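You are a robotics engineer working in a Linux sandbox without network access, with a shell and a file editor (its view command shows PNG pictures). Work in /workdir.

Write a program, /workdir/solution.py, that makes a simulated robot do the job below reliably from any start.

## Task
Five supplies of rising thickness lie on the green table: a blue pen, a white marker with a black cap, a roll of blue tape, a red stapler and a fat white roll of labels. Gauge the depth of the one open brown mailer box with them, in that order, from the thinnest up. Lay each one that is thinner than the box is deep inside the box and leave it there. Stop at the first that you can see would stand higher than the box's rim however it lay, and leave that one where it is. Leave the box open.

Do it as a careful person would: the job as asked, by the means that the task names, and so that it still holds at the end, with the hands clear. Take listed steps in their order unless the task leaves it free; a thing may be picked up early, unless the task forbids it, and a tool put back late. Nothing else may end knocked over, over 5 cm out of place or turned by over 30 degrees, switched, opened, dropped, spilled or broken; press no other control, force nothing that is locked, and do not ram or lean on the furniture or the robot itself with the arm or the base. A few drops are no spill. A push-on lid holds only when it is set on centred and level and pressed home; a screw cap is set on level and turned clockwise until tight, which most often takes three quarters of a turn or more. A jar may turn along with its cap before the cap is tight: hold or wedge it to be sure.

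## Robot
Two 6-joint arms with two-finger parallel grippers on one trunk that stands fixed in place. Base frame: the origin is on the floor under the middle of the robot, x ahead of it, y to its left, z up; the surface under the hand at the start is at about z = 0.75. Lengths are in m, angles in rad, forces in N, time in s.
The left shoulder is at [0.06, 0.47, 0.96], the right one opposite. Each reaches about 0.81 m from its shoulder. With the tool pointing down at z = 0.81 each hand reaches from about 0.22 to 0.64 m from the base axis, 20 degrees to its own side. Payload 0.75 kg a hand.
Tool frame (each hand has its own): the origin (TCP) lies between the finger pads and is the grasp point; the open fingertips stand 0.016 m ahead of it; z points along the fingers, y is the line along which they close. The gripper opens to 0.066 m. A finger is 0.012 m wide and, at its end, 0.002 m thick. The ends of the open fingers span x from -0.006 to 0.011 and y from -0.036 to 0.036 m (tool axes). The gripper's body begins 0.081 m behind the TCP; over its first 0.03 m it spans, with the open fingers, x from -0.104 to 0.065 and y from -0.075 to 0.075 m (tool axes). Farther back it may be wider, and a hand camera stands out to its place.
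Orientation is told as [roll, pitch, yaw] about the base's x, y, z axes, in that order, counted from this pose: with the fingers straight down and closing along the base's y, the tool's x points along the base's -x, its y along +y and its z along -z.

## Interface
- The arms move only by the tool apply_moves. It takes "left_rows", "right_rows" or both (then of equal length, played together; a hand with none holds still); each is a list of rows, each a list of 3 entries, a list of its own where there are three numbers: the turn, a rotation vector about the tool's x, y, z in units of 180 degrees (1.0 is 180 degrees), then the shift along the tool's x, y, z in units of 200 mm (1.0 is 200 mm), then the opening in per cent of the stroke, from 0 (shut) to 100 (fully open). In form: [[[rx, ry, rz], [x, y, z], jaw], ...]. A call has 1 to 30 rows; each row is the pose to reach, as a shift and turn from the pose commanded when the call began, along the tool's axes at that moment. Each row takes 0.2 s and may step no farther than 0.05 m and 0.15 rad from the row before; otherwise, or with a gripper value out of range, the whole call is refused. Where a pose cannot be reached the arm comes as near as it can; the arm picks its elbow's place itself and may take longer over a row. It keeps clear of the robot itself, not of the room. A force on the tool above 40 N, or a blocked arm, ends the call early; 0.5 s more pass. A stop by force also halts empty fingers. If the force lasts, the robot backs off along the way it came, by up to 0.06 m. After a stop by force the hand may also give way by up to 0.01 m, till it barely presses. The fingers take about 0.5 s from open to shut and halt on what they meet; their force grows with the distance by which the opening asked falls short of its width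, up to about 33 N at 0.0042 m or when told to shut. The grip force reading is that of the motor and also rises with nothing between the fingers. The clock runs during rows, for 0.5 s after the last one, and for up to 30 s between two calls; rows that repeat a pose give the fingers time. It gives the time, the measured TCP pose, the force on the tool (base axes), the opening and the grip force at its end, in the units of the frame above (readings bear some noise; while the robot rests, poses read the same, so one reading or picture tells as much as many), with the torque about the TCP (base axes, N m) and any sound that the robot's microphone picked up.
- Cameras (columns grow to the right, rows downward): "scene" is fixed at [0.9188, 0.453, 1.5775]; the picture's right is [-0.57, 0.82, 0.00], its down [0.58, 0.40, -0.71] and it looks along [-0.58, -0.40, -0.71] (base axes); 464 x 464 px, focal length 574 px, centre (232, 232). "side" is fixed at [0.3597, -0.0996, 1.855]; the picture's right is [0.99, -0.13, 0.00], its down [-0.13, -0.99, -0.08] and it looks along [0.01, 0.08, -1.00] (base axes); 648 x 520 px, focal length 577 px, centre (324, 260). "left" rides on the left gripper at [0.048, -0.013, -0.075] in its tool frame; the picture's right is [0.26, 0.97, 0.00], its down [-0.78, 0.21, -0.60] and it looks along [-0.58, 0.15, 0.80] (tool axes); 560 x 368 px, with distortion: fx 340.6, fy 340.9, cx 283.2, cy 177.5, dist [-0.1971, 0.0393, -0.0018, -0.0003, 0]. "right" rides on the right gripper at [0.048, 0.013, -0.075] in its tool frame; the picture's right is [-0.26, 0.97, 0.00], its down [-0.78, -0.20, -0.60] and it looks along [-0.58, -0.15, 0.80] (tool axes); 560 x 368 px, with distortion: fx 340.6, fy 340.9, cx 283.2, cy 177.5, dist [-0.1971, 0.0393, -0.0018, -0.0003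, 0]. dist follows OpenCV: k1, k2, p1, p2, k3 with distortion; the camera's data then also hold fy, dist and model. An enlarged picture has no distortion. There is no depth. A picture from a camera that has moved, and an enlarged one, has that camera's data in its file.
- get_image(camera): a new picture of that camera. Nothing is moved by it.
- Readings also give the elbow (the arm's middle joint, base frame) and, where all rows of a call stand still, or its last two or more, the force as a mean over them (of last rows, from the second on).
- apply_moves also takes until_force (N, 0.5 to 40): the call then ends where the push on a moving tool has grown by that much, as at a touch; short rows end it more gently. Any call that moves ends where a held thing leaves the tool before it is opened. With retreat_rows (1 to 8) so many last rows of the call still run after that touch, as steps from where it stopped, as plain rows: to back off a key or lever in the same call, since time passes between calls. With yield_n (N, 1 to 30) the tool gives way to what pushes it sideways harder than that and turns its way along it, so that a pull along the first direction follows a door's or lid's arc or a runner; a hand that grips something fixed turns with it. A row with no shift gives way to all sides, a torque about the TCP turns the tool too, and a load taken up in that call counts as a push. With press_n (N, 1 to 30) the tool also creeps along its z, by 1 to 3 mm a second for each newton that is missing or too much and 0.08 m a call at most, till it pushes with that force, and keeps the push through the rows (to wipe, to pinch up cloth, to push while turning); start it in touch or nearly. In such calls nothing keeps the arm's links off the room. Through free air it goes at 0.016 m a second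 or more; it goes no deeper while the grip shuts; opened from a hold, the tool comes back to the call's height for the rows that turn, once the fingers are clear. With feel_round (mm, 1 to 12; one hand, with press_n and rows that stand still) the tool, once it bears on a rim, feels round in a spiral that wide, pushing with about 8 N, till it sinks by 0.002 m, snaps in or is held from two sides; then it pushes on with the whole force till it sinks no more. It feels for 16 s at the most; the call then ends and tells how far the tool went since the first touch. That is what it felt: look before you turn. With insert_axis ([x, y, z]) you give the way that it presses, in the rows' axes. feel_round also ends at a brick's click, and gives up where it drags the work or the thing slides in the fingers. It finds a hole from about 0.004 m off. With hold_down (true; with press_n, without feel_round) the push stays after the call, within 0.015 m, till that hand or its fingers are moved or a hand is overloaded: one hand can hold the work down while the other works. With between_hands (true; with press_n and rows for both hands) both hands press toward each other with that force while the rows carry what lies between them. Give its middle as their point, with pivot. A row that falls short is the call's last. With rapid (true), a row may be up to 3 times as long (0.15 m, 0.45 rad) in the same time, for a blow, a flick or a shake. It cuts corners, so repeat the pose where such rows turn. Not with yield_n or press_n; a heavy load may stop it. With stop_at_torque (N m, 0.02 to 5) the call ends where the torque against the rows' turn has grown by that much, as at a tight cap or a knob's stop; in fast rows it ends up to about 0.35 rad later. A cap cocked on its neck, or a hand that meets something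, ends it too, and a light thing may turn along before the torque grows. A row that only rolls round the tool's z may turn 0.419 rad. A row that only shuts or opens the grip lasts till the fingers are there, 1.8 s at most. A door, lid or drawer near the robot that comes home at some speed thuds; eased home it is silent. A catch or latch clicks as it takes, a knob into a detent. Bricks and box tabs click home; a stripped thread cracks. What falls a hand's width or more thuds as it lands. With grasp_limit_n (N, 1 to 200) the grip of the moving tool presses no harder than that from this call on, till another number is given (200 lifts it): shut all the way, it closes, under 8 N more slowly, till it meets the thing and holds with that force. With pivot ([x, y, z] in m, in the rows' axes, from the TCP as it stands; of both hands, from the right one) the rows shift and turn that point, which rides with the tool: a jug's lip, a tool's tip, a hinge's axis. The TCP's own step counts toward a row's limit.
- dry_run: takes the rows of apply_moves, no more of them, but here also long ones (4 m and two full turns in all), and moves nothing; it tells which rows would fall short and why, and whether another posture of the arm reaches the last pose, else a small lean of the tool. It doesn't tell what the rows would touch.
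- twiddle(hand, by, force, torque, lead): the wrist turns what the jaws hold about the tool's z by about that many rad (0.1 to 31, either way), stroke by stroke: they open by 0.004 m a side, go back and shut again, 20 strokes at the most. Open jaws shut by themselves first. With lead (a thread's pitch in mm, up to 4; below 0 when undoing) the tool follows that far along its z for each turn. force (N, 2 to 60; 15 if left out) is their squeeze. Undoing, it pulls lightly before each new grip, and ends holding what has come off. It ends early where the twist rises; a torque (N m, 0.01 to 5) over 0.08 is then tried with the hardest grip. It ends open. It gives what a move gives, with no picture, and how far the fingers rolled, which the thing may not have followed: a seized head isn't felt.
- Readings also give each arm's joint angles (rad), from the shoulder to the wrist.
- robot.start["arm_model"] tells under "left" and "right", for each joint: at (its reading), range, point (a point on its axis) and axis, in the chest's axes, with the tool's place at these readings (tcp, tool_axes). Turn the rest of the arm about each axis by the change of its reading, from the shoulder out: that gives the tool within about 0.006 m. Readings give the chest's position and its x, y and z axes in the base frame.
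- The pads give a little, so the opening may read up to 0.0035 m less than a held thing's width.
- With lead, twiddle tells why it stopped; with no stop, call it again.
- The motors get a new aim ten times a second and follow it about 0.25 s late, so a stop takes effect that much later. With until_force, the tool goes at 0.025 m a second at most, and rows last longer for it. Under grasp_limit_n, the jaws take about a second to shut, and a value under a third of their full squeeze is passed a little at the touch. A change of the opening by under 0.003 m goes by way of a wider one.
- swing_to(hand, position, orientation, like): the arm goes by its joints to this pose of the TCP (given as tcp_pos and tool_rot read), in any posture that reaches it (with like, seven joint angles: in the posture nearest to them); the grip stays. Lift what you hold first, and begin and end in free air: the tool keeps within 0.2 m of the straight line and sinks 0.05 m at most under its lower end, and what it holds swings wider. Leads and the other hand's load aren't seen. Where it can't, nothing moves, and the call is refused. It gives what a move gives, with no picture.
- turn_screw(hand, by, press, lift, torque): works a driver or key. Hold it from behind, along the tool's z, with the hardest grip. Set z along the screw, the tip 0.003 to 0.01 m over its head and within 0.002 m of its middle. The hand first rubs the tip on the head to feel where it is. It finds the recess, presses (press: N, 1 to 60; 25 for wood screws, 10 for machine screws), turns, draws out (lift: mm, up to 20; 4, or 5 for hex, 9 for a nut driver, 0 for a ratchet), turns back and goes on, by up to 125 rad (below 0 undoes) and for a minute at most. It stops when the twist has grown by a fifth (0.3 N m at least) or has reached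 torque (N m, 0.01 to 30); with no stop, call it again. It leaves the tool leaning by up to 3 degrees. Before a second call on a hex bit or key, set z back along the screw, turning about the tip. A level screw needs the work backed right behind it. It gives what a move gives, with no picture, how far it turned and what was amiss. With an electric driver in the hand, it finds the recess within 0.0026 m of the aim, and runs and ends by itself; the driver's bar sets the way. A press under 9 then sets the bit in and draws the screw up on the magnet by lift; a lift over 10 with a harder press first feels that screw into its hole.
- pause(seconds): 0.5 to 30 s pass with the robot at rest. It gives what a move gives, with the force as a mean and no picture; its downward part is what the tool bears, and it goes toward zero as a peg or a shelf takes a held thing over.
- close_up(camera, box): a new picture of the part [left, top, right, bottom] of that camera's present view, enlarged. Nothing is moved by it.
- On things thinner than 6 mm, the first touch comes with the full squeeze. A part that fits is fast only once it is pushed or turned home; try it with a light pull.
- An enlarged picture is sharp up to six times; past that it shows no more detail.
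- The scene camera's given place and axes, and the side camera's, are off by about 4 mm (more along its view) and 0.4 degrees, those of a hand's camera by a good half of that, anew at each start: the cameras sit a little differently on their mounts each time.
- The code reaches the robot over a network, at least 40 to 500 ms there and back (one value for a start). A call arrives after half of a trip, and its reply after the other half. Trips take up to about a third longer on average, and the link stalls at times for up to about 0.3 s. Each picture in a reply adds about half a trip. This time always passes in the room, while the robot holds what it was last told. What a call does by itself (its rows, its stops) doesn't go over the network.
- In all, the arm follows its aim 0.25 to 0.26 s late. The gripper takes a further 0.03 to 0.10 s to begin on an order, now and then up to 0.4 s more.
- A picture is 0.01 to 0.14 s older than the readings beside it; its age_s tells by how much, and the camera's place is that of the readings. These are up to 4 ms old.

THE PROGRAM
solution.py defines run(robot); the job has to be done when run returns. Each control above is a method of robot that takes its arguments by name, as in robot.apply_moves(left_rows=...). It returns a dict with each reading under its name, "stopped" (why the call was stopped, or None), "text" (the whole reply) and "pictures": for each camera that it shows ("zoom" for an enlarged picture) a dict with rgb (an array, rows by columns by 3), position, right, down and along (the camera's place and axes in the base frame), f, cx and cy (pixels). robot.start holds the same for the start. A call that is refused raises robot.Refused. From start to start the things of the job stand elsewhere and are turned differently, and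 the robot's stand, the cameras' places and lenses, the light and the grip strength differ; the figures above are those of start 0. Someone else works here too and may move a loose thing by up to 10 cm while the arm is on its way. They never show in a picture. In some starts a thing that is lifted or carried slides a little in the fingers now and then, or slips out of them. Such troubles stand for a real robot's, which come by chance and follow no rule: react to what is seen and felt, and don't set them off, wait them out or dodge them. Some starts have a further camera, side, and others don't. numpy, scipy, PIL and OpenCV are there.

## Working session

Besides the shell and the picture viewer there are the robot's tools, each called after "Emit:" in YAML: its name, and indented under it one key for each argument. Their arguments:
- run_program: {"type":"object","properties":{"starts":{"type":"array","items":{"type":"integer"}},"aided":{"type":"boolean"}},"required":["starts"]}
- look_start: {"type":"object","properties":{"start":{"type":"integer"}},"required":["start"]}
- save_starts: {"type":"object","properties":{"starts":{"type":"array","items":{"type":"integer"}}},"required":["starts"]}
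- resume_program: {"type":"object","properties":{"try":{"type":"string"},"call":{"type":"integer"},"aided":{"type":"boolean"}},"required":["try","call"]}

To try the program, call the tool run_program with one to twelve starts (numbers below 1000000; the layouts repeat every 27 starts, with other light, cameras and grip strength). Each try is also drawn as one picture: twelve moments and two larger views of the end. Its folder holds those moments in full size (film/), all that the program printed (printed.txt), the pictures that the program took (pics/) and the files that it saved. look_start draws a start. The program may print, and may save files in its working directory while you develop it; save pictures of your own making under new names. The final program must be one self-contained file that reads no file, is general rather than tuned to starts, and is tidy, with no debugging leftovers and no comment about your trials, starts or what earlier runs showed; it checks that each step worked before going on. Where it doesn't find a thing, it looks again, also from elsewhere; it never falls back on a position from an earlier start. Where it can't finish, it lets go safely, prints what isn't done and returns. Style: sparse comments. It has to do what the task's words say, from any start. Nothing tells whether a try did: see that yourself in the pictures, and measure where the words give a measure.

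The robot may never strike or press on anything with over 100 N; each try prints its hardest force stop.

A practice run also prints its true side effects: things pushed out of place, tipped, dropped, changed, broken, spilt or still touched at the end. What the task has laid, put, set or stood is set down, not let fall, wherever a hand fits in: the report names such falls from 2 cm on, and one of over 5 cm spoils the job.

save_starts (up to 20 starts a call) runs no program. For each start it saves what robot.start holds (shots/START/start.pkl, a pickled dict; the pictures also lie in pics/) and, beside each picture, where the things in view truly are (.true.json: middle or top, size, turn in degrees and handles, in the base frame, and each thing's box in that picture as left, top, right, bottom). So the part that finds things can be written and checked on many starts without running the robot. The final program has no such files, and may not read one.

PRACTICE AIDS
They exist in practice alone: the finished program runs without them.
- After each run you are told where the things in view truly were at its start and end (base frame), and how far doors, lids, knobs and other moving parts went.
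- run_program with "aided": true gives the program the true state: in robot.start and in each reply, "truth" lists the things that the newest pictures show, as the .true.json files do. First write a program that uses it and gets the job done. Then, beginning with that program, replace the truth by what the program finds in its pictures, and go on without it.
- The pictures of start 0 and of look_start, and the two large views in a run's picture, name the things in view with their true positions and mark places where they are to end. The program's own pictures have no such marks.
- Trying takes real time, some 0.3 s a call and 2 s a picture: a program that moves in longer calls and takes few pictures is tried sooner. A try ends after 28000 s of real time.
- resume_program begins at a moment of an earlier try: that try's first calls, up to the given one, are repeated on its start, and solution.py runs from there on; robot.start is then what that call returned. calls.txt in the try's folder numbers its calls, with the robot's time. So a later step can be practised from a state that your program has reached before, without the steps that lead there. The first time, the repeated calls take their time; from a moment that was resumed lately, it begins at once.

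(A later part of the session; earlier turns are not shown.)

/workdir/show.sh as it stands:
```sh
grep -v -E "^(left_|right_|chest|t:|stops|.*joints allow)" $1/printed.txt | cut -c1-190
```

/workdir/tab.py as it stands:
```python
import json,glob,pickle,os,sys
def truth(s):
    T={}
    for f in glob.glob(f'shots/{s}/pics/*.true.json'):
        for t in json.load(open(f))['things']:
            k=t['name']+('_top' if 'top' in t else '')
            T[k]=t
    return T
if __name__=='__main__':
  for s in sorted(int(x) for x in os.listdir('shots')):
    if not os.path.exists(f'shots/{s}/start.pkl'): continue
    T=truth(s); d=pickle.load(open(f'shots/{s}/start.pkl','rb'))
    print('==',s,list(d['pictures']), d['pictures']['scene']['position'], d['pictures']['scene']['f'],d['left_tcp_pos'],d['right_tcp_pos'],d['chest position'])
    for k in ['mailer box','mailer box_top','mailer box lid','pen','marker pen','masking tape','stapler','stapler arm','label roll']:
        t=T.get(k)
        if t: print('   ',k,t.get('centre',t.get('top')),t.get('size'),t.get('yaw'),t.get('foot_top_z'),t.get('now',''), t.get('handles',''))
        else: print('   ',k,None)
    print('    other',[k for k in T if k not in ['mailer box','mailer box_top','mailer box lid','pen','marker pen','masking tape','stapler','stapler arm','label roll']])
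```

```bash
cd /workdir && cat src/d_see.py src/x_debug.py lib.py dev.py
```

```text
# ---------------------------------------------------------------- pictures

BLUE, RED, WHITE, BLACK, GREEN, CARD, GLARE = range(7)


def ramp(x, low, high):
    return np.clip((x - low) / (high - low), 0, 1)


def white_balance(rgb):
    pixels, gain = rgb[::3, ::3].reshape(-1, 3) + 1.0, np.ones(3)
    for limit in (0.3, 0.15):
        even = pixels * gain
        grey = (np.ptp(even, axis=1) < limit * even.max(1)) & (pixels.max(1) < 245) & (pixels.min(1) > 25)
        if grey.mean() > 0.02:
            gain = np.median(pixels[grey, 1:2] / pixels[grey], 0)
    return np.clip(gain, 0.87, 1.17)


def colours(rgb, gain):
    """How much each pixel is of each colour class, from 0 to 1."""
    r, g, b = np.moveaxis(cv2.GaussianBlur(rgb * gain.astype(np.float32), (0, 0), 0.6), -1, 0)
    top = np.maximum.reduce([r, g, b])
    warm, yellow = (r - g) / (top + 8), (np.minimum(r, g) - b) / (top + 8)
    bright = ramp(rgb.astype(np.float32), 235, 250)
    brown = np.maximum(ramp(warm, 0.04, 0.09), bright[..., 0])
    green = (1 - brown) * ramp(yellow, 0.1, 0.24)
    card = brown * ramp(warm, 0.45, 0.35) * ramp(yellow, 0.07, 0.14)
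    ground = green + card
    usual = np.average(top, weights=ground + 1e-4)
    light = (cv2.blur(top * ground, (61, 61)) + 0.15 * usual) / (cv2.blur(ground, (61, 61)) + 0.15)
    grey = ramp((top - np.minimum.reduce([r, g, b])) / (top + 30), 0.3, 0.16)
    return np.float32([ramp((b - r) / (top + 8), 0.08, 0.3) * ramp((b - g) / (top + 8), 0, 0.15),
                       ramp(warm * (1 + 1.5 * bright[..., 0]), 0.14, 0.3)
                       * ramp(yellow / (1 - 0.5 * bright[..., 0]), 0.12, 0.06),
                       grey * ramp(top / np.minimum(light, 140), 0.9, 1.4),
                       ramp(yellow, 0.3, 0.14) * ramp(abs(r - b) / (top + 30), 0.34, 0.18)
                       * ramp(top / light, 1.0, 0.7),
                       green, card, bright[..., :2].min(-1)])


class View:
    """A picture without distortion, its colours, and the part of it that the arms leave in sight."""

    def __init__(self, camera, picture, reading, gain):
        self.camera, self.rgb, self.f = camera, picture["rgb"], picture["f"]
        self.eye = np.array(picture["position"], float)
        self.axes = np.array([picture[k] for k in ("right", "down", "along")], float).T
        self.centre = np.array([picture["cx"], picture["cy"]]) - 0.5
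        self.clear = np.ones(self.rgb.shape[:2], np.float32)
        if "dist" in picture:
            lens = np.array([[self.f, 0, self.centre[0]], [0, picture["fy"], self.centre[1]], [0, 0, 1]])
            wide = lens.copy()
            wide[0, 0] = wide[1, 1] = self.f = 0.92 * self.f
            self.rgb, self.clear = (cv2.undistort(image, lens, np.array(picture["dist"]), None, wide)
                                    for image in (self.rgb, self.clear))
        self.frame = self.clear.copy()
        for hand in SIDE:
            self.hide_arm(hand, reading)
        self.colour, self.maps = colours(self.rgb, gain), {}
        gleam = np.ones([int(np.clip(0.005 * self.f / (self.eye[2] - TABLE), 3, 15)) | 1] * 2)
        self.colour[BLACK] = cv2.morphologyEx(self.colour[BLACK], cv2.MORPH_CLOSE, gleam)

    def hide_arm(self, hand, reading):
        tool = tool_spheres(hand, reading[hand + "_gripper_width"])
        centres, radii = arm_spheres(hand, joints_of(reading, hand)[None], tool)
        if hand == self.camera:
            centres, radii = placed(tool[:FINGERS], pose_of(reading, hand))[None], tool[:FINGERS, 3] - 0.005
        for centre, radius in zip(centres[0], radii + 0.005):
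            depth = (centre - self.eye) @ self.axes[:, 2]
            if depth > radius + 0.005:
                cv2.circle(self.clear, self.project(centre).round().astype(int).tolist(),
                           int(self.f * radius / depth), 0, -1)

    def cover(self, P):
        """Takes the outline of these points out of sight."""
        hull = cv2.convexHull(self.project(P).round().astype(np.int32))
        for image in (self.clear, *self.colour):
            cv2.fillConvexPoly(image, hull, 0)
            cv2.polylines(image, [hull], True, 0, 3)

    def sees(self, P, box):
        return self.read(self.clear, self.project(P)) * ~box.hides(P, self.eye)

    def project(self, P):
        Q = (P - self.eye) @ self.axes
        return np.where(Q[..., 2:] > 0.01, Q[..., :2] / np.maximum(Q[..., 2:], 0.01) * self.f + self.centre, -99)

    @staticmethod
    def read(image, pixels):
        rows = pixels.reshape(-1, *pixels.shape[-2:]).astype(np.float32)
        values = [cv2.remap(image, rows[k:k + 30000], None, cv2.INTER_LINEAR) for k in range(0, len(rows), 30000)]
        return np.concatenate(values).reshape(pixels.shape[:-1] + image.shape[2:])

    def edges(self, colour, blur):
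        """Strength and doubled direction of the edges in and around a colour."""
        if (colour, blur) not in self.maps:
            logs = cv2.GaussianBlur(np.log(self.rgb.astype(np.float32) + 20), (0, 0), 0.7)
            z = (((cv2.Sobel(logs, -1, 1, 0) + 1j * cv2.Sobel(logs, -1, 0, 1)) / 8) ** 2).mean(-1)
            faint = 0.045 if colour == CARD else 0.02
            z *= cv2.dilate(self.colour[colour], np.ones((5, 5))) * self.clear / (abs(z) + faint ** 2)
            self.maps[colour, blur] = cv2.GaussianBlur(np.float32(np.dstack([z.real, z.imag])), (0, 0), blur)
        return self.maps[colour, blur]

    def support(self, edges, P, ahead):
        """How well an edge runs from each point toward the point ahead of it."""
        pixels = self.project(P)
        u, v = np.moveaxis(self.project(ahead) - pixels, -1, 0)
        found = self.read(edges, pixels)
        return (found[..., 0] * (v * v - u * u) - found[..., 1] * 2 * u * v) / (u * u + v * v + 0.05)


def climb(score, X, spread, rounds, rng, shrink=0.8):
    """Refines each row of X toward a peak of the score."""
    for k in range(rounds):
        Y = X[:, None] + rng.normal(size=(len(X), 32, X.shape[1])) * spread * shrink ** k
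        Y[:, 0] = X
        best = np.argsort(-score(Y.reshape(-1, X.shape[1])).reshape(len(X), -1), 1)[:, :4]
        X = np.array([0.4, 0.3, 0.2, 0.1]) @ np.take_along_axis(Y, best[..., None], 1)
    return X, score(X)


def distinct(X, score, apart, count):
    """The best rows of x, y, yaw that differ from each other."""
    picks = []
    while len(picks) < count and np.isfinite(score.max()):
        picks.append(X[score.argmax()])
        alike = (norm(X[:, :2] - picks[-1][:2]) < apart) & (abs(wrap(X[:, 2] - picks[-1][2])) < 0.4)
        score = np.where(alike, -np.inf, score)
    return np.array(picks)


# ---------------------------------------------------------------- finding the things

# A contour sample: centre, tangent, outward direction, half sizes and rounding of its section, colour, weight.
def rod(start, end, radius, colour, count, heights, half=(0, 0, 0), outer=(1, 1)):
    def at(x):
        return x, 0, np.interp(x, np.linspace(start, end, len(heights)), heights)

    rows = [(*at(x), 1, 0, 0, 0, s, 0, *half, radius, colour, 1)
            for x in np.linspace(start, end, 2 * count + 1)[1::2] for s in (-1, 1)]
    tall = radius + half[2]
    return rows + [(*np.add(at(x), (0, 0, tall * (1 - free))), 0, 1, 0, s, 0, 0, 0, 0, 0.7 * tall * free, 0, colour, 2)
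                   for x, s, free in zip((start, end), (-1, 1), outer)]


def ring(radius, low, high, colour, count, outward=1):
    return [(radius * c, radius * s, (low + high) / 2, -s, c, 0, outward * c, outward * s, 0,
             0, 0, (high - low) / 2, 0, colour, 1)
            for c, s in ((math.cos(a), math.sin(a)) for a in np.arange(count) * 2 * math.pi / count)]


CONTOUR = {name: np.array(rows) for name, rows in {
    "pen": rod(-0.062, 0.02, 0.0048, BLUE, 8, [0.005], outer=(1, 0))
    + rod(0.02, 0.054, 0.005, BLACK, 2, [0.005], outer=(0, 1)),
    "marker": rod(-0.058, 0.021, 0.0083, WHITE, 6, [0.009], outer=(0, 0))
    + rod(0.021, 0.0675, 0.009, BLACK, 4, [0.009], outer=(0, 1))
    + rod(-0.0675, -0.058, 0.0083, BLACK, 1, [0.009], outer=(1, 0)),
    "tape": ring(0.056, 0, 0.025, BLUE, 18) + ring(0.041, 0.025, 0.025, BLUE, 12, -1),
    "stapler": rod(-0.071, 0.069, 0.007, RED, 9, [0.046, 0.047, 0.044, 0.039, 0.033], (0, 0.009, 0.003))
    + [(x, 0, 0.004, -1, 0, 0, 0, 0, -1, 0, 0.018, 0.003, 0, BLACK, 1) for x in (-0.06, -0.04, 0, 0.04, 0.06)],
    "labels": ring(0.045, 0, 0.106, WHITE, 20) + ring(0.044, 0.106, 0.106, WHITE, 18)
    + [(0, 0, z, 0, 0, 1, s, s, 0, 0, 0, 0, 0.045, WHITE, 1) for z in (0.025, 0.055, 0.085) for s in (-1, 1)]}.items()}
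# A point of one colour by which a thing is first noticed, and how wide the thing is there.
ANCHOR = {"pen": (BLUE, (-0.02, 0, 0.005), 0.01), "marker": (BLACK, (0.044, 0, 0.009), 0.018),
          "tape": (BLUE, (0.048, 0, 0.025), 0.016), "stapler": (RED, (0, 0, 0.044), 0.03),
          "labels": (WHITE, (0, 0, 0.09), 0.03)}
TRUST = {"side": 1, "scene": 0.5}
GROUND = np.stack(np.meshgrid(np.arange(0.15, 0.9, 0.004), np.arange(-0.66, 0.66, 0.004), indexing="ij"), -1)


def poses_of(X):
    return X[:, [0, 1, 3]], turn(2, X[:, 2])


def contour(name, eye, poses):
    """Points of the thing's outline and their outward directions, for each pose."""
    model, (p, R) = CONTOUR[name], poses
    rays = model[:, :3] - (eye - p)[:, None] @ R
    out = np.cross(model[:, 3:6], rays)
    out *= (np.sign((out * model[:, 6:9]).sum(-1)) / (norm(out) + 1e-9))[..., None]
    points = model[:, :3] + np.sign(out) * model[:, 9:12] + out * model[:, 12:13]
    R = np.swapaxes(R, 1, 2)
    return points @ R + p[:, None], out @ R


def match(name, view, poses, reaches, box=None):
    """Evidence for the thing at each pose (1 for all of its outline, below 0 for a clash) and its share in sight."""
    model = CONTOUR[name]
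    tints, weights = model[:, 13], model[:, 14] / model[:, 14].sum()
    points, out = contour(name, view.eye, poses)
    total = 0
    for reach in reaches:
        inner, outer = view.project(points - reach * out), view.project(points + reach * out)
        fit = np.zeros(points.shape[:2])
        for colour in np.unique(tints).astype(int):
            mine = tints == colour
            fit[:, mine] = view.read(view.colour[colour], inner[:, mine])
            if name == "labels":
                edges = view.edges(WHITE, round(0.3 * reach * view.f / (view.eye[2] - TABLE), 1))
                on, within = (view.support(edges, P, P + 0.005 * model[:, 3:6])
                              for P in (points, points - (reach + 0.005) * out))
                fit *= ramp(on - np.maximum(within, 0), 0, 0.5)
            else:
                fit[:, mine] *= 1 - view.read(view.colour[colour], outer[:, mine])
        if name not in BORE:
            sides = np.flatnonzero(model[:, 3] == 1).reshape(-1, 2)
            fit[:, sides] = 0.35 * fit[:, sides] + 0.65 * fit[:, sides].min(-1, keepdims=True)
        total = total + fit / len(reaches)
    seen = view.read(view.clear, inner) * view.read(view.clear, outer)
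    if view.camera in SIDE and name != "labels":
        seen = seen * (1 - 0.8 * view.read(view.colour[GLARE], np.where((tints == WHITE)[:, None], outer, inner)))
        seen = np.maximum(seen, total * (tints != BLACK) * (view.read(view.frame, outer) > 0.99))
    if name == "stapler":
        seen[:, tints == BLACK] *= ramp(-(out[:, tints == BLACK] * poses[1][:, None, :, 2]).sum(-1), 0.15, 0.3)
    if box:
        seen = seen * ~box.hides(points, view.eye)
    return (seen * (total - 0.3)) @ weights / 0.7, seen @ weights


def best_fits(name, view, X, count, rng, box, doubt=lambda X: 0):
    """Refines the best of these rows of x, y, yaw, z; returns them, best first, with evidence and share in sight."""
    wide = min(0.4 * ANCHOR[name][2], 0.008)
    score = np.concatenate([match(name, view, poses_of(X[k:k + 4000]), [wide])[0] for k in range(0, len(X), 4000)])
    X = distinct(X, score - doubt(X), 0.015, count)
    fine = max(0.0015, 1.3 * norm(X[0, [0, 1, 3]] - view.eye) / view.f)
    reaches = [min(fine, wide), wide]
    spread = np.array([0.004, 0.004, 0.07 * (name not in BORE), 0.003 * (view.camera in SIDE)])
    X, _ = climb(lambda Y: match(name, view, poses_of(Y), reaches)[0] - ((Y[:, 3] - TABLE) / 0.05) ** 2 - doubt(Y),
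                 X, spread, 10, rng)
    score, share = match(name, view, poses_of(X), reaches, box)
    order = np.argsort(doubt(X) - score)
    return X[order], score[order], share[order]


def sight(name, view, rng, box):
    """Likely poses of a thing anywhere in one picture."""
    colour, anchor, width = ANCHOR[name]
    step = max(int(width / 0.012), 1)
    cells = GROUND[::step, ::step]
    P = np.dstack([cells, np.full(cells.shape[:2], TABLE + anchor[2])])
    tint = view.read(view.colour[colour] * view.clear, view.project(P))
    size = int(3.5 * width / 0.004 / step) | 1
    stands_out = tint if name == "labels" else cv2.blur(tint, (2, 2)) * 0.3 + tint * 0.7 - cv2.blur(tint, (size, size))
    stands_out[(P[..., 0] > 0.72) & (box.inset(P) < 0)] = 0
    order = np.argsort(-stands_out, None)[:9000 if name == "labels" else 500]
    spots = P.reshape(-1, 3)[order[stands_out.flat[order] > 0.15]]
    if not len(spots):
        return []
    yaws = np.arange(0, 2 * math.pi, {"labels": 9, "tape": 0.25}.get(name, 0.15))
    feet = (spots[:, None] - turn(2, yaws) @ np.array(anchor)).reshape(-1, 3)
    X = np.c_[feet[:, :2], np.tile(yaws, len(spots)) * (name not in BORE), feet[:, 2]]
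    X, score, _ = best_fits(name, view, X, 8, rng, box)
    return list(X[score > 0.15][:3])


def track(name, view, x, reach, rng, box):
    """The thing's pose near an expected one, the evidence for it, and the share of it that is in sight."""
    across, along = (np.linspace(-reach, reach, 2 * round(reach / step) + 1) for step in (0.003, 0.007))
    yaws = [0] if name in BORE else np.arange(-4, 5) * 2.5 * reach
    flips = [0, math.pi] if name == "stapler" else [0]
    a, b, yaw, flip = (grid.ravel() for grid in np.meshgrid(along, across, yaws, flips))
    X = x + np.c_[np.c_[a, b] @ turn(2, -x[2])[:2, :2], yaw + flip, 0 * a]
    fits = best_fits(name, view, X, 3, rng, box, lambda Y: 0.08 * (norm(Y[:, :2] - x[:2]) / reach) ** 2)
    return [part[0] for part in fits]


def swing_in_hand(name, view, tool, held, rng):
    """How far a held thing has turned about the line on which the fingers close."""
    def score(X, reaches):
        R = turn(1, X[:, 2]) @ turn(2, X[:, 4])
        poses = compose(tool, compose((PINCH + X[:, [0, 1, 3]], R), (held[0] - PINCH, held[1])))
        return (match(name, view, poses, reaches)[0] - (X[:, 4] / 0.5) ** 2
                - ((X[:, [0, 1, 3]] / (0.07, 0.02, 0.04)) ** 2).sum(1))

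    wide = min(0.4 * ANCHOR[name][2], 0.008)
    X = np.zeros((15, 5))
    X[:, 2] = np.arange(-7, 8) * 0.25
    X, value = climb(lambda Y: score(Y, [0.0015, wide]), X, np.array([0.005, 0.0015, 0.08, 0.003, 0.03]), 10, rng)
    DEBUG("   swing", np.round(X[:, 2], 1), np.round(value, 2))
    return X[np.argmax(value + 0.06 * (abs(X[:, 2]) < 0.3)), 2]


def identify(name, views, rng, box, belief):
    """The pose on which the pictures agree best, and the evidence for it, to which belief(pose) adds."""
    options = [(None, 0)]
    for guess in [x for view in views for x in sight(name, view, rng, box)]:
        X, scores, _ = map(np.array, zip(*(track(name, view, guess, 0.018, rng, box) for view in views)))
        weights = np.maximum(scores, 0.01) ** 2 * [TRUST.get(view.camera, 0.1) for view in views]
        x = X[weights.argmax()].copy()
        X[:, 2] = x[2] + wrap(X[:, 2] - x[2], math.pi)
        x[:3] = np.average(X[:, :3], 0, weights)
        options.append((x, scores.max() + 0.6 * (np.maximum(scores, -0.25).sum() - scores.max()) + belief(x)))
    return max(options, key=lambda option: option[1])


def outline(name, x):
    length, width, height = SIZE[name]
    flat = [(a * length / 2, b * width / 2) for a in (-1, 1) for b in (-1, 1)]
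    if name in BORE:
        flat = turn(2, np.arange(16) * math.pi / 8)[:, :2, 0] * length / 2
    return placed(np.array([(a, b, z) for a, b in flat for z in (0, height)]), flat_pose(*x))


def signed_distance(mask):
    if not mask.any():
        return np.ones(mask.shape)
    return (ndimage.distance_transform_edt(~mask) - ndimage.distance_transform_edt(mask)) * World.CELL


def map_table(world, views):
    """Notes where the table is bare and where other goods lie on it."""
    seen, green = np.zeros((2, *World.SHAPE), bool)
    for view in views:
        for part in world.box.parts():
            view.cover(part)
        pixels = view.project(World.CELLS)
        here = view.read(view.clear, pixels) > 0.99
        seen |= here
        green |= here & (cv2.blur(view.read(view.colour[GREEN], pixels), (3, 3)) > 0.55)
    green = ndimage.binary_opening(green, iterations=2)
    past_edge = np.maximum.accumulate(ndimage.maximum_filter1d(green, 41, 1), 0)
    goods = ndimage.binary_opening(seen & ~green & past_edge, iterations=5)
    near_things = np.zeros(World.SHAPE, bool)
    for name, pose in world.things.items():
        near_things |= thing_distance(name, local(World.CELLS, pose)) < 0.03
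    world.clutter = signed_distance(goods & ~near_things)
    table = ndimage.binary_closing(green | near_things & past_edge, iterations=3)
    world.bare = -signed_distance(table)


# ---------------------------------------------------------------- finding the box

def along_lines(lines):
    """Points every few centimetres on the lines, and the lines' directions there."""
    rows = []
    for a, b in np.array(lines):
        count = round(norm(b - a) / 0.04)
        rows += [(a + t * (b - a), (b - a) / norm(b - a)) for t in (np.arange(count) + 0.5) / count]
    return np.array(rows)


BODY_EDGES = along_lines(
    [((s * x, -y, z), (s * x, y, z)) for s in (-1, 1)
     for x, y, z in ((0.176, 0.15, RIM), (0.162, 0.14, RIM), (0.162, 0.14, FLOOR), (0.176, 0.15, TABLE))]
    + [((-0.162, y, z), (0.162, y, z)) for y, z in ((-0.146, RIM), (-0.1405, RIM), (-0.1405, FLOOR), (-0.146, TABLE),
                                                    (0.1405, FLOOR), (0.151, TABLE), (0.143, RIM))])
LID_EDGES = along_lines(
    [((-0.18, 0.38, 0), (0.18, 0.38, 0))]
    + [line for s in (-1, 1) for line in (((s * 0.17, 0, 0), (s * 0.17, 0.3, 0)),
                                          ((s * 0.168, 0.03, 0.066), (s * 0.168, 0.26, 0.066)),
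                                          ((s * 0.18, 0.305, 0), (s * 0.18, 0.375, 0)))])
BODY_FACES = np.array([(x, y, z) for x in (-0.145, 0, 0.145) for y in (-0.125, 0, 0.125) for z in (FLOOR, RIM)])
LID_FACES = np.array([(x, y, 0) for x in (-0.15, -0.05, 0.05, 0.15) for y in (0.08, 0.17, 0.26, 0.36)])


def box_points(X, body, lid):
    """Model points in the base frame, for rows of x, y, yaw, lid angle and extra height of the rim."""
    rise = X[:, 4, None, None] * UP
    points = np.concatenate([body + rise * (body[:, 2:] > RIM - 0.01),
                             lid @ np.swapaxes(lid_axes(X[:, 3]), 1, 2) + HINGE + rise], 1)
    return points @ turn(2, -X[:, 2]) + X[:, None, [0, 1, 1]] * (1, 1, 0)


def box_match(view, edges, X, use=slice(None)):
    """Edge support, summed over the chosen model points, and how much of the box's faces is not cardboard."""
    support = view.support(edges, *(box_points(X, *(e[:, 0] + t * e[:, 1] for e in (BODY_EDGES, LID_EDGES)))[:, use]
                                    for t in (0, 0.005)))
    other = view.read((1 - view.colour[CARD]) * view.clear, view.project(box_points(X, BODY_FACES, LID_FACES)))
    return support.sum(1) / 100 - 0.6 * other.mean(1)


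def box_in_sight(view, x):
    return ~Box(*x[:4]).hides(box_points(x[None, :5], BODY_EDGES[:, 0], LID_EDGES[:, 0])[0], view.eye)


def fit_box(view, X, rng):
    """Refines guesses of the box in one picture; returns them with their scores."""
    rough, sharp = view.edges(CARD, 2.5), view.edges(CARD, 0.6)
    fitted = []
    for x in X:
        for edges, spread in ((rough, (0.008, 0.008, 0.04, 0, 0)), (sharp, (0.003, 0.003, 0.012, 0.012, 0))):
            use = box_in_sight(view, x)
            (x,), (score,) = climb(lambda Y: box_match(view, edges, Y, use), x[None], np.array(spread), 10, rng)
        fitted.append((*x, score))
    return np.array(fitted)


def guess_box(views, rng):
    def scorer(blur, gain, use):
        edges = [view.edges(CARD, blur) * gain for view in views]
        return lambda X: sum(box_match(view, e, X, use) for view, e in zip(views, edges))

    grid = np.meshgrid(np.arange(0.4, 0.85, 0.016), np.arange(-0.3, 0.3, 0.016), np.arange(64) * math.pi / 32,
                       [OPEN_LID], [0])
    X = np.stack(grid, -1).reshape(-1, 5)
    X = distinct(X, np.concatenate(list(map(scorer(3.5, 3, slice(0, None, 3)), np.array_split(X, 30)))), 0.025, 80)
    X, score = climb(scorer(1.5, 1, slice(None)), X, np.array([0.01, 0.01, 0.05, 0, 0]), 8, rng)
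    return distinct(X, score, 0.012, 12)


def locate_box(views, rng, known=None):
    """The box's place, lid angle and depth as all pictures together show them, and the score of that."""
    fixed = [view for view in views if view.camera not in SIDE]
    X = guess_box(fixed, rng) if known is None else np.array([[*known.state, 0], [*known.state[:3], 3.05, 0]])
    for jitter in (0.008, 0):
        fits = np.array([fit_box(view, X, rng) for view in views])
        scores = fits[..., 5] - (norm(fits[..., :2] - np.median(fits[:len(fixed), :, :2], 0)) / 0.1) ** 2
        best = np.average(scores, 0, [1 if view in fixed else 0.5 for view in views]).argmax()
        fits = fits[:len(fixed), best]
        weights = np.maximum(fits[:, 5], 0.01) ** 2 * [TRUST[view.camera] for view in fixed]
        x = np.average(fits[:, :5], 0, weights)
        X = np.vstack([fits[:, :5], x + rng.normal(size=(7, 5)) * jitter * (1, 1, 2, 1, 0)])
        views = fixed
    depths = [climb(lambda Y: box_match(view, view.edges(CARD, 0.6), Y, box_in_sight(view, fit)) - (Y[:, 4] / 0.03) ** 2,
                    fit[None, :5], np.array([0.001, 0.001, 0.003, 0.003, 0.003]), 10, rng)[0][0, 4]
              for view, fit in zip(fixed, fits)]
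    x[3] += 0.6 * (OPEN_LID - x[3]) * (abs(x[3] - OPEN_LID) < 0.06)
    return Box(*x[:4]), RIM - FLOOR + np.average(depths, 0, weights), fits[:, 5].max()


import pickle, time, traceback
TRUE = {}
T0 = time.process_time()
NAMES = {'pen': 'pen', 'marker': 'marker pen', 'tape': 'masking tape', 'stapler': 'stapler', 'labels': 'label roll'}
def DEBUG(*a): print(*a, flush=True)
def CHECK(name, x):
    if x is None or not TRUE: return ''
    if name == 'box':
        t = TRUE.get('top')
        if not t: return ''
        return f"| err {np.round((x[:2]-t['top'][:2])*1000)} {math.degrees(wrap(x[2]-math.radians(t['yaw']))):.1f} lid {TRUE.get('mailer box lid',{}).get('now')}"
    t = TRUE.get(NAMES[name])
    if not t: return '| no truth'
    return f"| err {np.round((x[:2]-t['centre'][:2])*1000)} {0 if name in BORE else math.degrees(wrap(x[2]-math.radians(t['yaw']))):.0f} tilt {t.get('tilt')} z {t.get('foot_top_z')}"
class Spy:
    def __init__(self, robot):
        self.r, self.Refused, self.n = robot, robot.Refused, 0
        self.start = robot.start
        if NO_SIDE: self.start = {**robot.start, 'pictures': {c: p for c, p in robot.start['pictures'].items() if c != 'side'}}
        self.note(robot.start, 'start')
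    def note(self, reply, tag):
        for t in reply.get('truth') or []: TRUE['top' if t['name'] == 'mailer box' and 'top' in t else t['name']] = t
        if tag:
            light = {k: v for k, v in {**(JOB[0].world.reading if JOB else {}), **reply}.items() if k != 'pictures'}
            light['pictures'] = {c: {k: v for k, v in p.items() if k != 'rgb'} for c, p in reply['pictures'].items()}
            light['all'] = dict(TRUE)
            if JOB: light['things'], light['box'] = dict(JOB[0].world.things), JOB[0].world.box and JOB[0].world.box.state
            pickle.dump(light, open(f'r{self.n:03d}_{tag}.pkl', 'wb'))
    def __getattr__(self, name):
        def call(**k):
            self.n += 1
            reply = getattr(self.r, name)(**k)
            self.note(reply, k.get('camera'))
            if name == 'get_image': print(f"      [{self.n} {k['camera']} t={JOB[0].world.reading['t']:.0f} cpu={time.process_time()-T0:.0f}]")
            return reply
        return call
JOB = []
_init = Job.__init__
def init(self, robot): _init(self, robot); JOB.append(self)
Job.__init__ = init
_run = run
def run(robot):
    np.set_printoptions(suppress=True, linewidth=200)
    _run(Spy(robot))
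NO_SIDE = False
from dev import *
import time
exec(''.join(open(f'/workdir/src/{n}.py').read() for n in ('a_kin','b_world','c_plan','d_see','e_arm','f_job')))
VERBOSE=[True]
def DEBUG(*a):
    if VERBOSE[0]: print(*a,flush=True)
def CHECK(*a): return ''
np.set_printoptions(precision=3,suppress=True,linewidth=200)
NAMES={'pen':'pen','marker':'marker pen','tape':'masking tape','stapler':'stapler','labels':'label roll'}
def views(s):
    d=start(s); return {c:View(c,p,d,white_balance(p['rgb'])) for c,p in d['pictures'].items()}
def truebox(s):
    T=truth(s);t=T['mailer box_top']; return Box(*t['top'][:2],math.radians(t['yaw']),math.radians(T.get('mailer box lid',{'now':112.2})['now']))
def drawfit(name,v,x,size=330,label='',cls=True):
    P,out=contour(name,v.eye,poses_of(x[None])); uv=v.project(P[0]); c=(uv.min(0)+uv.max(0))/2; h=max(np.ptp(uv,axis=0).max()*.7,25); k=size/2/h
    M=np.array([[k,0,size/2-k*c[0]],[0,k,size/2-k*c[1]]]); w=lambda im:cv2.warpAffine(im,M,(size,size),flags=cv2.INTER_LINEAR)
    pal=np.array([(255,60,0),(0,0,255),(255,255,255),(200,0,200),(0,110,0),(0,90,130)],float)
    a=w((v.rgb[:,:,::-1]*(.6+.4*v.clear[...,None])).astype(np.uint8)); b=w(np.einsum('khw,kc->hwc',v.colour[:6],pal).clip(0,255).astype(np.uint8))
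    for im in(a,b):
        for p in uv: cv2.circle(im,tuple(((p-c)*k+size/2).round().astype(int).tolist()),2,(0,255,255),-1)
    cv2.putText(a,label,(4,14),0,.5,(255,255,0),1)
    return [a,b] if cls else [a]
_truth=truth; _pool={}
def truth(s):
    if not _pool:
        for k in starts(): _pool.setdefault(k%27,{}).update(_truth(k))
    return {**_pool[s%27],**_truth(s)}
def drawbox(v,x,k=2,c=(255,0,0),im=None):
    if im is None: im=cv2.resize(v.rgb[:,:,::-1],None,fx=k,fy=k,interpolation=cv2.INTER_CUBIC)
    x=np.r_[x,0][:5]; P=box_points(x[None],BODY_EDGES[:,0],LID_EDGES[:,0])[0]; P=P[~Box(*x[:4]).hides(P,v.eye)]
    for p in v.project(P): cv2.circle(im,tuple(((p+.5)*k).round().astype(int).tolist()),2,c,-1)
    return im
def runpic(run,n):
    F=sorted(glob.glob(f'{run}/r*.pkl'))[1:]; P=[f for f in sorted(glob.glob(f'{run}/pics/*.png')) if '/000_' not in f]
    k=[int(os.path.basename(f)[1:4]) for f in F].index(n); assert F[k].split('_')[-1][:-4]==P[k].split('_')[-1][:-4]
    return F[k],P[k]
def runview(run,n):
    f,g=runpic(run,n); d=pickle.load(open(f,'rb')); c=f.split('_')[-1][:-4]
    p=dict(d['pictures'][c]); p['rgb']=cv2.imread(g)[:,:,::-1].copy()
    return View(c,p,d,white_balance(cv2.imread(f'{run}/pics/000_{c}.png')[:,:,::-1])),d
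import json,glob,pickle,os,sys,cv2,numpy as np
from tab import truth
def start(s): return pickle.load(open(f'shots/{s}/start.pkl','rb'))
def starts(): return [s for s in sorted(int(x) for x in os.listdir('shots')) if os.path.exists(f'shots/{s}/start.pkl')]
def loadpic(f):
    d=json.load(open(f.replace('.png','.json')))
    d={k:(np.array(v) if isinstance(v,list) else v) for k,v in d.items()}
    d['rgb']=cv2.imread(f)[:,:,::-1].copy(); return d
def proj(p,P):
    P=np.asarray(P,float)-p['position']
    x,y,z=P@p['right'],P@p['down'],P@p['along']
    x=x/z;y=y/z
    if 'dist' in p:
        k1,k2,p1,p2,k3=p['dist']; r=x*x+y*y; g=1+k1*r+k2*r*r+k3*r**3
        x,y=x*g+2*p1*x*y+p2*(r+2*x*x), y*g+p1*(r+2*y*y)+2*p2*x*y
    return np.stack([p['cx']+p['f']*x,p['cy']+p.get('fy',p['f'])*y],-1)
def canvas(p,k=2): return cv2.resize(p['rgb'][:,:,::-1],None,fx=k,fy=k,interpolation=cv2.INTER_CUBIC)
def poly(im,p,P,k=2,c=(0,0,255),closed=True):
    cv2.polylines(im,[np.round((proj(p,P)*k-0.5)*16).astype(np.int32)],closed,c,1,cv2.LINE_AA,4)
def Rz(a): c,s=np.cos(a),np.sin(a); return np.array([[c,-s,0],[s,c,0],[0,0,1]])
def grid(ims,n):
    h=max(i.shape[0] for i in ims); w=max(i.shape[1] for i in ims)
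    M=np.zeros((h*((len(ims)+n-1)//n),w*n,3),np.uint8)
    for i,im in enumerate(ims): M[i//n*h:i//n*h+im.shape[0],i%n*w:i%n*w+im.shape[1]]=im
    return M
def scatter(x,y,c,title,w=520,h=380):
    im=np.full((h,w,3),255,np.uint8); x0,x1,y0,y1=x.min(),x.max()+1e-9,y.min(),y.max()+1e-9
    X=lambda v:int(45+(v-x0)/(x1-x0)*(w-60)); Y=lambda v:int(h-25-(v-y0)/(y1-y0)*(h-50))
    for v in np.linspace(x0,x1,6): cv2.line(im,(X(v),20),(X(v),h-25),(220,)*3); cv2.putText(im,f'{v:.2f}',(X(v)-15,h-8),0,.4,(0,0,0))
    for v in np.linspace(y0,y1,7): cv2.line(im,(45,Y(v)),(w-15,Y(v)),(220,)*3); cv2.putText(im,f'{v:.2f}',(2,Y(v)+4),0,.4,(0,0,0))
    for a,b,k in zip(x,y,c): cv2.circle(im,(X(a),Y(b)),2,(int(127-127*k),int(160*(1-abs(k))),int(127+127*k)),-1)
    cv2.putText(im,title,(60,14),0,.5,(0,0,0)); return im
def sheet(fs,n=4,w=400):
    ims=[]
    for f in fs:
        im=cv2.imread(f); im=cv2.resize(im,(w,int(w*im.shape[0]/im.shape[1])),interpolation=cv2.INTER_AREA); cv2.putText(im,os.path.basename(f),(5,16),0,.5,(0,0,255),1); ims.append(im)
    return grid(ims,n)
```

```bash
cd /workdir && ls runs && sh show.sh runs/010_start0 | grep -v lower | head -120; ls runs/010_start0 runs/010_start0/pics | head -80
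```

```text
003_start0
004_start13
005_start12
005_start13
005_start15
007_start0
007_start12
008_start17
008_start3
008_start9
009_start0
009_start1
009_start2
009_start4
010_start0
010_start1
011_start0
box [ 0.645 -0.023] [  6.7 112.5] 0.0806 0.5 True | err [ 5. -8.] 0.7 lid 112.2
The box is 81 mm deep: it takes the pen, marker, tape, stapler.
===== pen
go left room [ -9. 127.  91.] ends [-9. 83.] len 540 True
go right room [119. 127.  88.] ends [164. 127.] len 579 True
      [5 side t=17 cpu=7]
      [6 scene t=17 cpu=7]
box [ 0.645 -0.023] [  6.7 112.6] 0.0808 0.59 False | err [ 5. -8.] 0.7 lid 112.2
  spot tape [0.371 0.324 0.    0.75 ] 1.59 | err [ 1. -7.] 0 tilt 0 z [0.75, 0.775]
  spot stapler [ 0.281 -0.348  5.917  0.75 ] 1.38 | err [  3. -10.] 2 tilt 0 z [0.75, 0.782]
  spot labels [ 0.246 -0.458  0.     0.75 ] 0.88 | err [ 3. -8.] 0 tilt 0 z [0.75, 0.856]
  spot marker [ 0.269 -0.099  3.641  0.75 ] 1.18 | err [ 2. -7.] -0 tilt 0 z [0.75, 0.768]
  spot pen [0.274 0.14  3.352 0.75 ] 1.5 | err [ 2. -8.] 0 tilt 0 z [0.75, 0.76]
   plan stapler [-0.107 -0.833  0.165  0.267  0.023  0.609  0.    -0.057 -0.042  3.798  0.     0.1   -0.011] 1.67
   plan tape [-0.613  0.558 -0.287  0.735  0.     0.398  1.88  -0.1    0.003 -3.024  0.014 -0.26  -0.006] 4.41
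   plan marker [-0.489 -0.197 -0.248  0.    -0.005 -0.715  0.    -0.044 -0.07   0.713  0.107 -0.649 -0.   ] 1.78
   plan pen [-0.702  0.221 -0.1    0.     0.026  0.197  0.    -0.098 -0.083 -1.045 -0.204  0.128 -0.003] 5.09
   plan stapler [-0.341 -0.089  0.974  0.942  0.024  0.611  0.    -0.06  -0.048 -2.359 -0.055  0.061 -0.004] 1.78
   plan tape [-0.613  1.    -0.287  0.735  0.     0.372  1.841 -0.099  0.001 -3.042  0.048 -0.245 -0.006] 4.18
   plan marker [-0.489 -1.    -0.248  0.    -0.008 -0.507  0.    -0.045 -0.067  0.746 -0.059 -0.587 -0.002] 1.41
   plan pen [-0.702  1.    -0.1    0.     0.024  0.242  0.    -0.099 -0.084 -1.041 -0.199  0.131 -0.012] 4.07
   relay pen [ 0.27   0.     0.011  0.    -0.    -0.001  0.    -0.064  0.035 -1.64   0.     0.     0.   ] 0.0
go left room [40. 40. 97.] ends [83. 40.] len 498 True
      [8 left t=34 cpu=20]
  follow pen [-2.3  0.6  2.3  0.3] 0.85 0.88 | err [-0. -8.] 2 tilt 0 z [0.75, 0.76]
   relaxed [ 0.5 -1.6  0.5] [-4.7, 7.4, 0.1]
      [18 left t=44 cpu=20]
  follow pen [ 0.4  1.1 -0.2  0.7] 0.83 0.88 | err [-0. -6.] 2 tilt 0 z [0.75, 0.76]
  offset [-0.6  2.6  0.5] short 0.3
  width 0.0086
  lay at [ 0.296  0.035 -1.64   0.75 ] fall 0.0
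go left room [30. 40. 85.] ends [30. 63.] len 291 True
      [22 side t=51 cpu=20]
      [23 scene t=51 cpu=20]
box [ 0.645 -0.023] [  6.7 112.6] 0.0808 0.59 False | err [ 5. -8.] 0.7 lid 112.2
   relaxed [ 1.4 -1.3  0.6] [-3.4, 7.3, -0.2]
      [32 left t=61 cpu=21]
  before release 0.0086 | err [-4. -2.] 2 tilt 3 z [0.75, 0.761]
      [35 left t=65 cpu=21]
  follow pen [ 1.9 -1.8 -0.1 -1.9] 0.86 0.88 | err [-2. -4.] 2 tilt 0 z [0.75, 0.76]
go left room [46. 24. 85.] ends [57. 83.] len 684 True
      [38 side t=72 cpu=21]
      [39 scene t=72 cpu=21]
box [ 0.645 -0.023] [  6.6 112.6] 0.0804 0.59 False | err [ 5. -8.] 0.6 lid 112.2
  spot tape [0.371 0.324 0.    0.75 ] 1.79 | err [ 1. -7.] 0 tilt 0 z [0.75, 0.775]
  spot stapler [ 0.281 -0.348  5.918  0.75 ] 1.58 | err [  3. -10.] 2 tilt 0 z [0.75, 0.782]
  spot labels [ 0.246 -0.458  0.     0.75 ] 1.08 | err [ 3. -8.] 0 tilt 0 z [0.75, 0.856]
  spot marker [ 0.269 -0.099  3.643  0.75 ] 1.38 | err [ 2. -7.] -0 tilt 0 z [0.75, 0.768]
  spot pen [0.301 0.03  4.617 0.75 ] 1.16 | err [ 1. -7.] 1 tilt 0 z [0.75, 0.76]
   plan stapler [-0.341 -1.     0.974  0.942  0.024  0.61   0.    -0.061 -0.049 -2.355 -0.076  0.071 -0.011] 1.93
   plan tape [-0.613  1.    -0.287  0.735  0.     0.372  1.841 -0.099  0.001 -3.042  0.048 -0.245 -0.006] 4.07
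   plan marker [-0.489 -1.    -0.248  0.     0.003 -0.467  0.    -0.041 -0.063  0.693 -0.181 -0.571  0.   ] 1.42
   plan pen [-0.702 -1.    -0.1    0.     0.024  0.234  0.    -0.099 -0.084 -1.051 -0.2    0.134 -0.013] 2.86
go right room [46. 41. 71.] ends [127.  60.] len 675 True
      [42 right t=88 cpu=29]
  follow pen [ 1.8  3.4 -0.9 -0.8] 0.56 0.54 | err [ 3. -3.] -0 tilt 0 z [0.75, 0.76]
   relaxed [ 1.   0.7 -0.6] [-3.4, -5.2, -1.9]
      [52 right t=98 cpu=29]
  follow pen [0.9 1.1 0.6 3.4] 0.57 0.54 | err [ 4. -2.] 0 tilt 0 z [0.75, 0.76]
  offset [ 0.5  0.1 -0.5] short -0.7
  width 0.0088
  lay at [ 0.547 -0.091 -0.962  0.753] fall 0.014
go right room [22. 39. 69.] ends [64. 22.] len 516 True
STOP t: 106.5
stopped in row 7 (right hand): the held thing left the tool; the commanded pose is now the measured one
Trying again: the right arm halted (stopped in row 7 (right hand): the held thing left the tool; the commanded pose is now the measured one).
go right room [ 33. 115.  69.] ends [ 33. 127.] len 801 True
      [60 side t=116 cpu=31]
      [61 scene t=116 cpu=31]
box [ 0.645 -0.023] [  6.7 112.6] 0.0807 0.59 False | err [ 5. -8.] 0.7 lid 112.2
  spot tape [0.371 0.324 0.    0.75 ] 1.79 | err [ 1. -7.] 0 tilt 0 z [0.75, 0.775]
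  spot stapler [ 0.281 -0.348  5.917  0.75 ] 1.57 | err [  3. -10.] 2 tilt 0 z [0.75, 0.782]
  spot labels [ 0.246 -0.458  0.     0.75 ] 1.08 | err [ 3. -8.] 0 tilt 0 z [0.75, 0.856]
  spot marker [ 0.269 -0.099  3.641  0.75 ] 1.38 | err [ 2. -7.] -0 tilt 0 z [0.75, 0.768]
  spot pen [0.368 0.02  5.018 0.75 ] 1.0 | err [-2. -6.] -0 tilt 179 z [0.75, 0.76]
   plan stapler [-0.341 -1.     0.974  0.942  0.025  0.612  0.    -0.061 -0.048 -2.345 -0.077  0.074 -0.009] 1.95
   plan tape [-0.613  1.    -0.287  0.735  0.     0.372  1.841 -0.099  0.001 -3.042  0.048 -0.245 -0.006] 4.1
   plan marker [-0.35  -0.987 -0.132  0.    -0.006 -0.501  0.    -0.046 -0.066  0.747 -0.056 -0.579 -0.013] 1.22
   plan pen [-0.702  1.    -0.1    0.     0.024  0.234  0.    -0.099 -0.084 -1.051 -0.2    0.134 -0.013] 4.05
   relay pen [ 0.13   0.     0.591  0.    -0.045 -0.376  0.    -0.05   0.157 -1.649  0.     0.     0.   ] 1.33
go left room [24. 40. 87.] ends [83. 24.] len 642 True
      [64 left t=133 cpu=39]
  follow pen [1.5 4.9 1.5 2.2] 0.42 0.46 | err [-0. -2.] 1 tilt 179 z [0.75, 0.76]
   relaxed [ 3.  -1.3  1. ] [-3.8, 3.8, 2.4]
      [73 left t=142 cpu=39]
  follow pen [-1.4  0.8 -1.   1.6] 0.5 0.54 | err [-2. -1.] -0 tilt 179 z [0.75, 0.76]
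  offset [-3.5  2.6 -0.3] short 0.9
  width 0.0114
  lay at [ 0.305  0.088 -1.649  0.75 ] fall 0.0
go left room [23. 40. 88.] ends [23. 55.] len 186 True
      [77 side t=148 cpu=39]
      [78 scene t=148 cpu=39]
box [ 0.645 -0.023] [  6.7 112.6] 0.0806 0.59 False | err [ 5. -8.] 0.7 lid 112.2
STOP t: 150.2
stopped in row 1 (left hand): the held thing left the tool; the commanded pose is now the measured one
Trying again: the left arm halted (stopped in row 1 (left hand): the held thing left the tool; the commanded pose is now the measured one).
go left room [48. 88. 89.] ends [52. 83.] len 573 True
      [85 side t=162 cpu=40]
      [86 scene t=162 cpu=40]
box [ 0.645 -0.023] [  6.7 112.6] 0.0807 0.59 False | err [ 5. -8.] 0.7 lid 112.2
  spot tape [0.371 0.324 0.    0.75 ] 1.79 | err [ 1. -7.] 0 tilt 0 z [0.75, 0.775]
  spot stapler [ 0.281 -0.348  5.918  0.75 ] 1.57 | err [  3. -10.] 2 tilt 0 z [0.75, 0.782]
  spot labels [ 0.246 -0.458  0.     0.75 ] 1.08 | err [ 3. -8.] 0 tilt 0 z [0.75, 0.856]
  spot marker [ 0.269 -0.099  3.641  0.75 ] 1.38 | err [ 2. -7.] -0 tilt 0 z [0.75, 0.768]
  spot pen [0.252 0.096 4.812 0.75 ] 1.31 | err [ 1. -6.] -0 tilt 54 z [0.746, 0.762]
   plan stapler [-0.959 -0.438  0.487  0.311  0.024  0.617  0.    -0.061 -0.048 -2.357 -0.085  0.057 -0.001] 1.99
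   plan tape [-0.613  1.    -0.287  0.735  0.     0.361  0.857 -0.099  0.001 -3.044  0.062 -0.237 -0.003] 4.1
   plan marker [-0.944 -0.225 -0.381  0.    -0.007 -0.496  0.    -0.047 -0.066  0.742 -0.066 -0.589 -0.027] 1.16
   plan pen [-0.702  1.    -0.1    0.     0.024  0.234  0.    -0.099 -0.084 -1.051 -0.2    0.134 -0.013] 4.08
   relay pen [ 0.544  0.    -0.879  0.     0.039  0.067  0.    -0.052  0.036 -1.465  0.     0.     0.   ] 2.69
go left room [ 29.  40. 111.] ends [83. 29.] len 552 True
      [88 left t=175 cpu=49]
  follow pen [-5.  -3.8  2.  -1.9] 0.42 0.42 | err [ -4. -10.] 2 tilt 54 z [0.746, 0.762]
   relaxed [-1.4 -1.  -0.8] [-4.8, 11.1, -1.0]
      [99 left t=186 cpu=49]
  follow pen [-0.2  2.2 -0.6 -1.4] 0.46 0.45 | err [-4. -8.] 1 tilt 54 z [0.746, 0.762]
  offset [ 3.1  1.2 -0.6] short -1.3
  width 0.008
  lay at [ 0.303  0.079 -1.465  0.75 ] fall 0.0
go left room [ 43.  39. 107.] ends [43. 63.] len 111 True
runs/010_start0:
calls.txt
film
film.png
pics
printed.txt
r000_start.pkl
r005_side.pkl
r006_scene.pkl
r008_left.pkl
r018_left.pkl
r022_side.pkl
r023_scene.pkl
r032_left.pkl
r035_left.pkl
r038_side.pkl
r039_scene.pkl
r042_right.pkl
r052_right.pkl
r060_side.pkl
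r061_scene.pkl
r064_left.pkl
r073_left.pkl
r077_side.pkl
r078_scene.pkl
r085_side.pkl
r086_scene.pkl
r088_left.pkl
r099_left.pkl
r103_side.pkl
r104_scene.pkl
r114_left.pkl
r117_left.pkl
r119_side.pkl
r120_scene.pkl
r123_right.pkl
r132_right.pkl
r136_side.pkl
r137_scene.pkl
r140_side.pkl
r141_scene.pkl
r144_side.pkl
r145_scene.pkl
r153_right.pkl
r156_right.pkl
r158_side.pkl
r159_scene.pkl
r161_right.pkl
r170_right.pkl
r174_side.pkl
r175_scene.pkl
r184_right.pkl
r187_right.pkl
r189_side.pkl
r190_scene.pkl
r192_right.pkl
r201_right.pkl
r204_side.pkl
r205_scene.pkl
r207_right.pkl
r216_right.pkl
r219_side.pkl
r220_scene.pkl
r222_right.pkl
r230_right.pkl
r233_side.pkl
r234_scene.pkl
r236_right.pkl
r245_right.pkl
r248_side.pkl
r249_scene.pkl
r251_right.pkl
r260_right.pkl
r263_side.pkl
r264_scene.pkl
r266_right.pkl
r274_right.pkl
r277_side.pkl
r278_scene.pkl
r280_right.pkl
```

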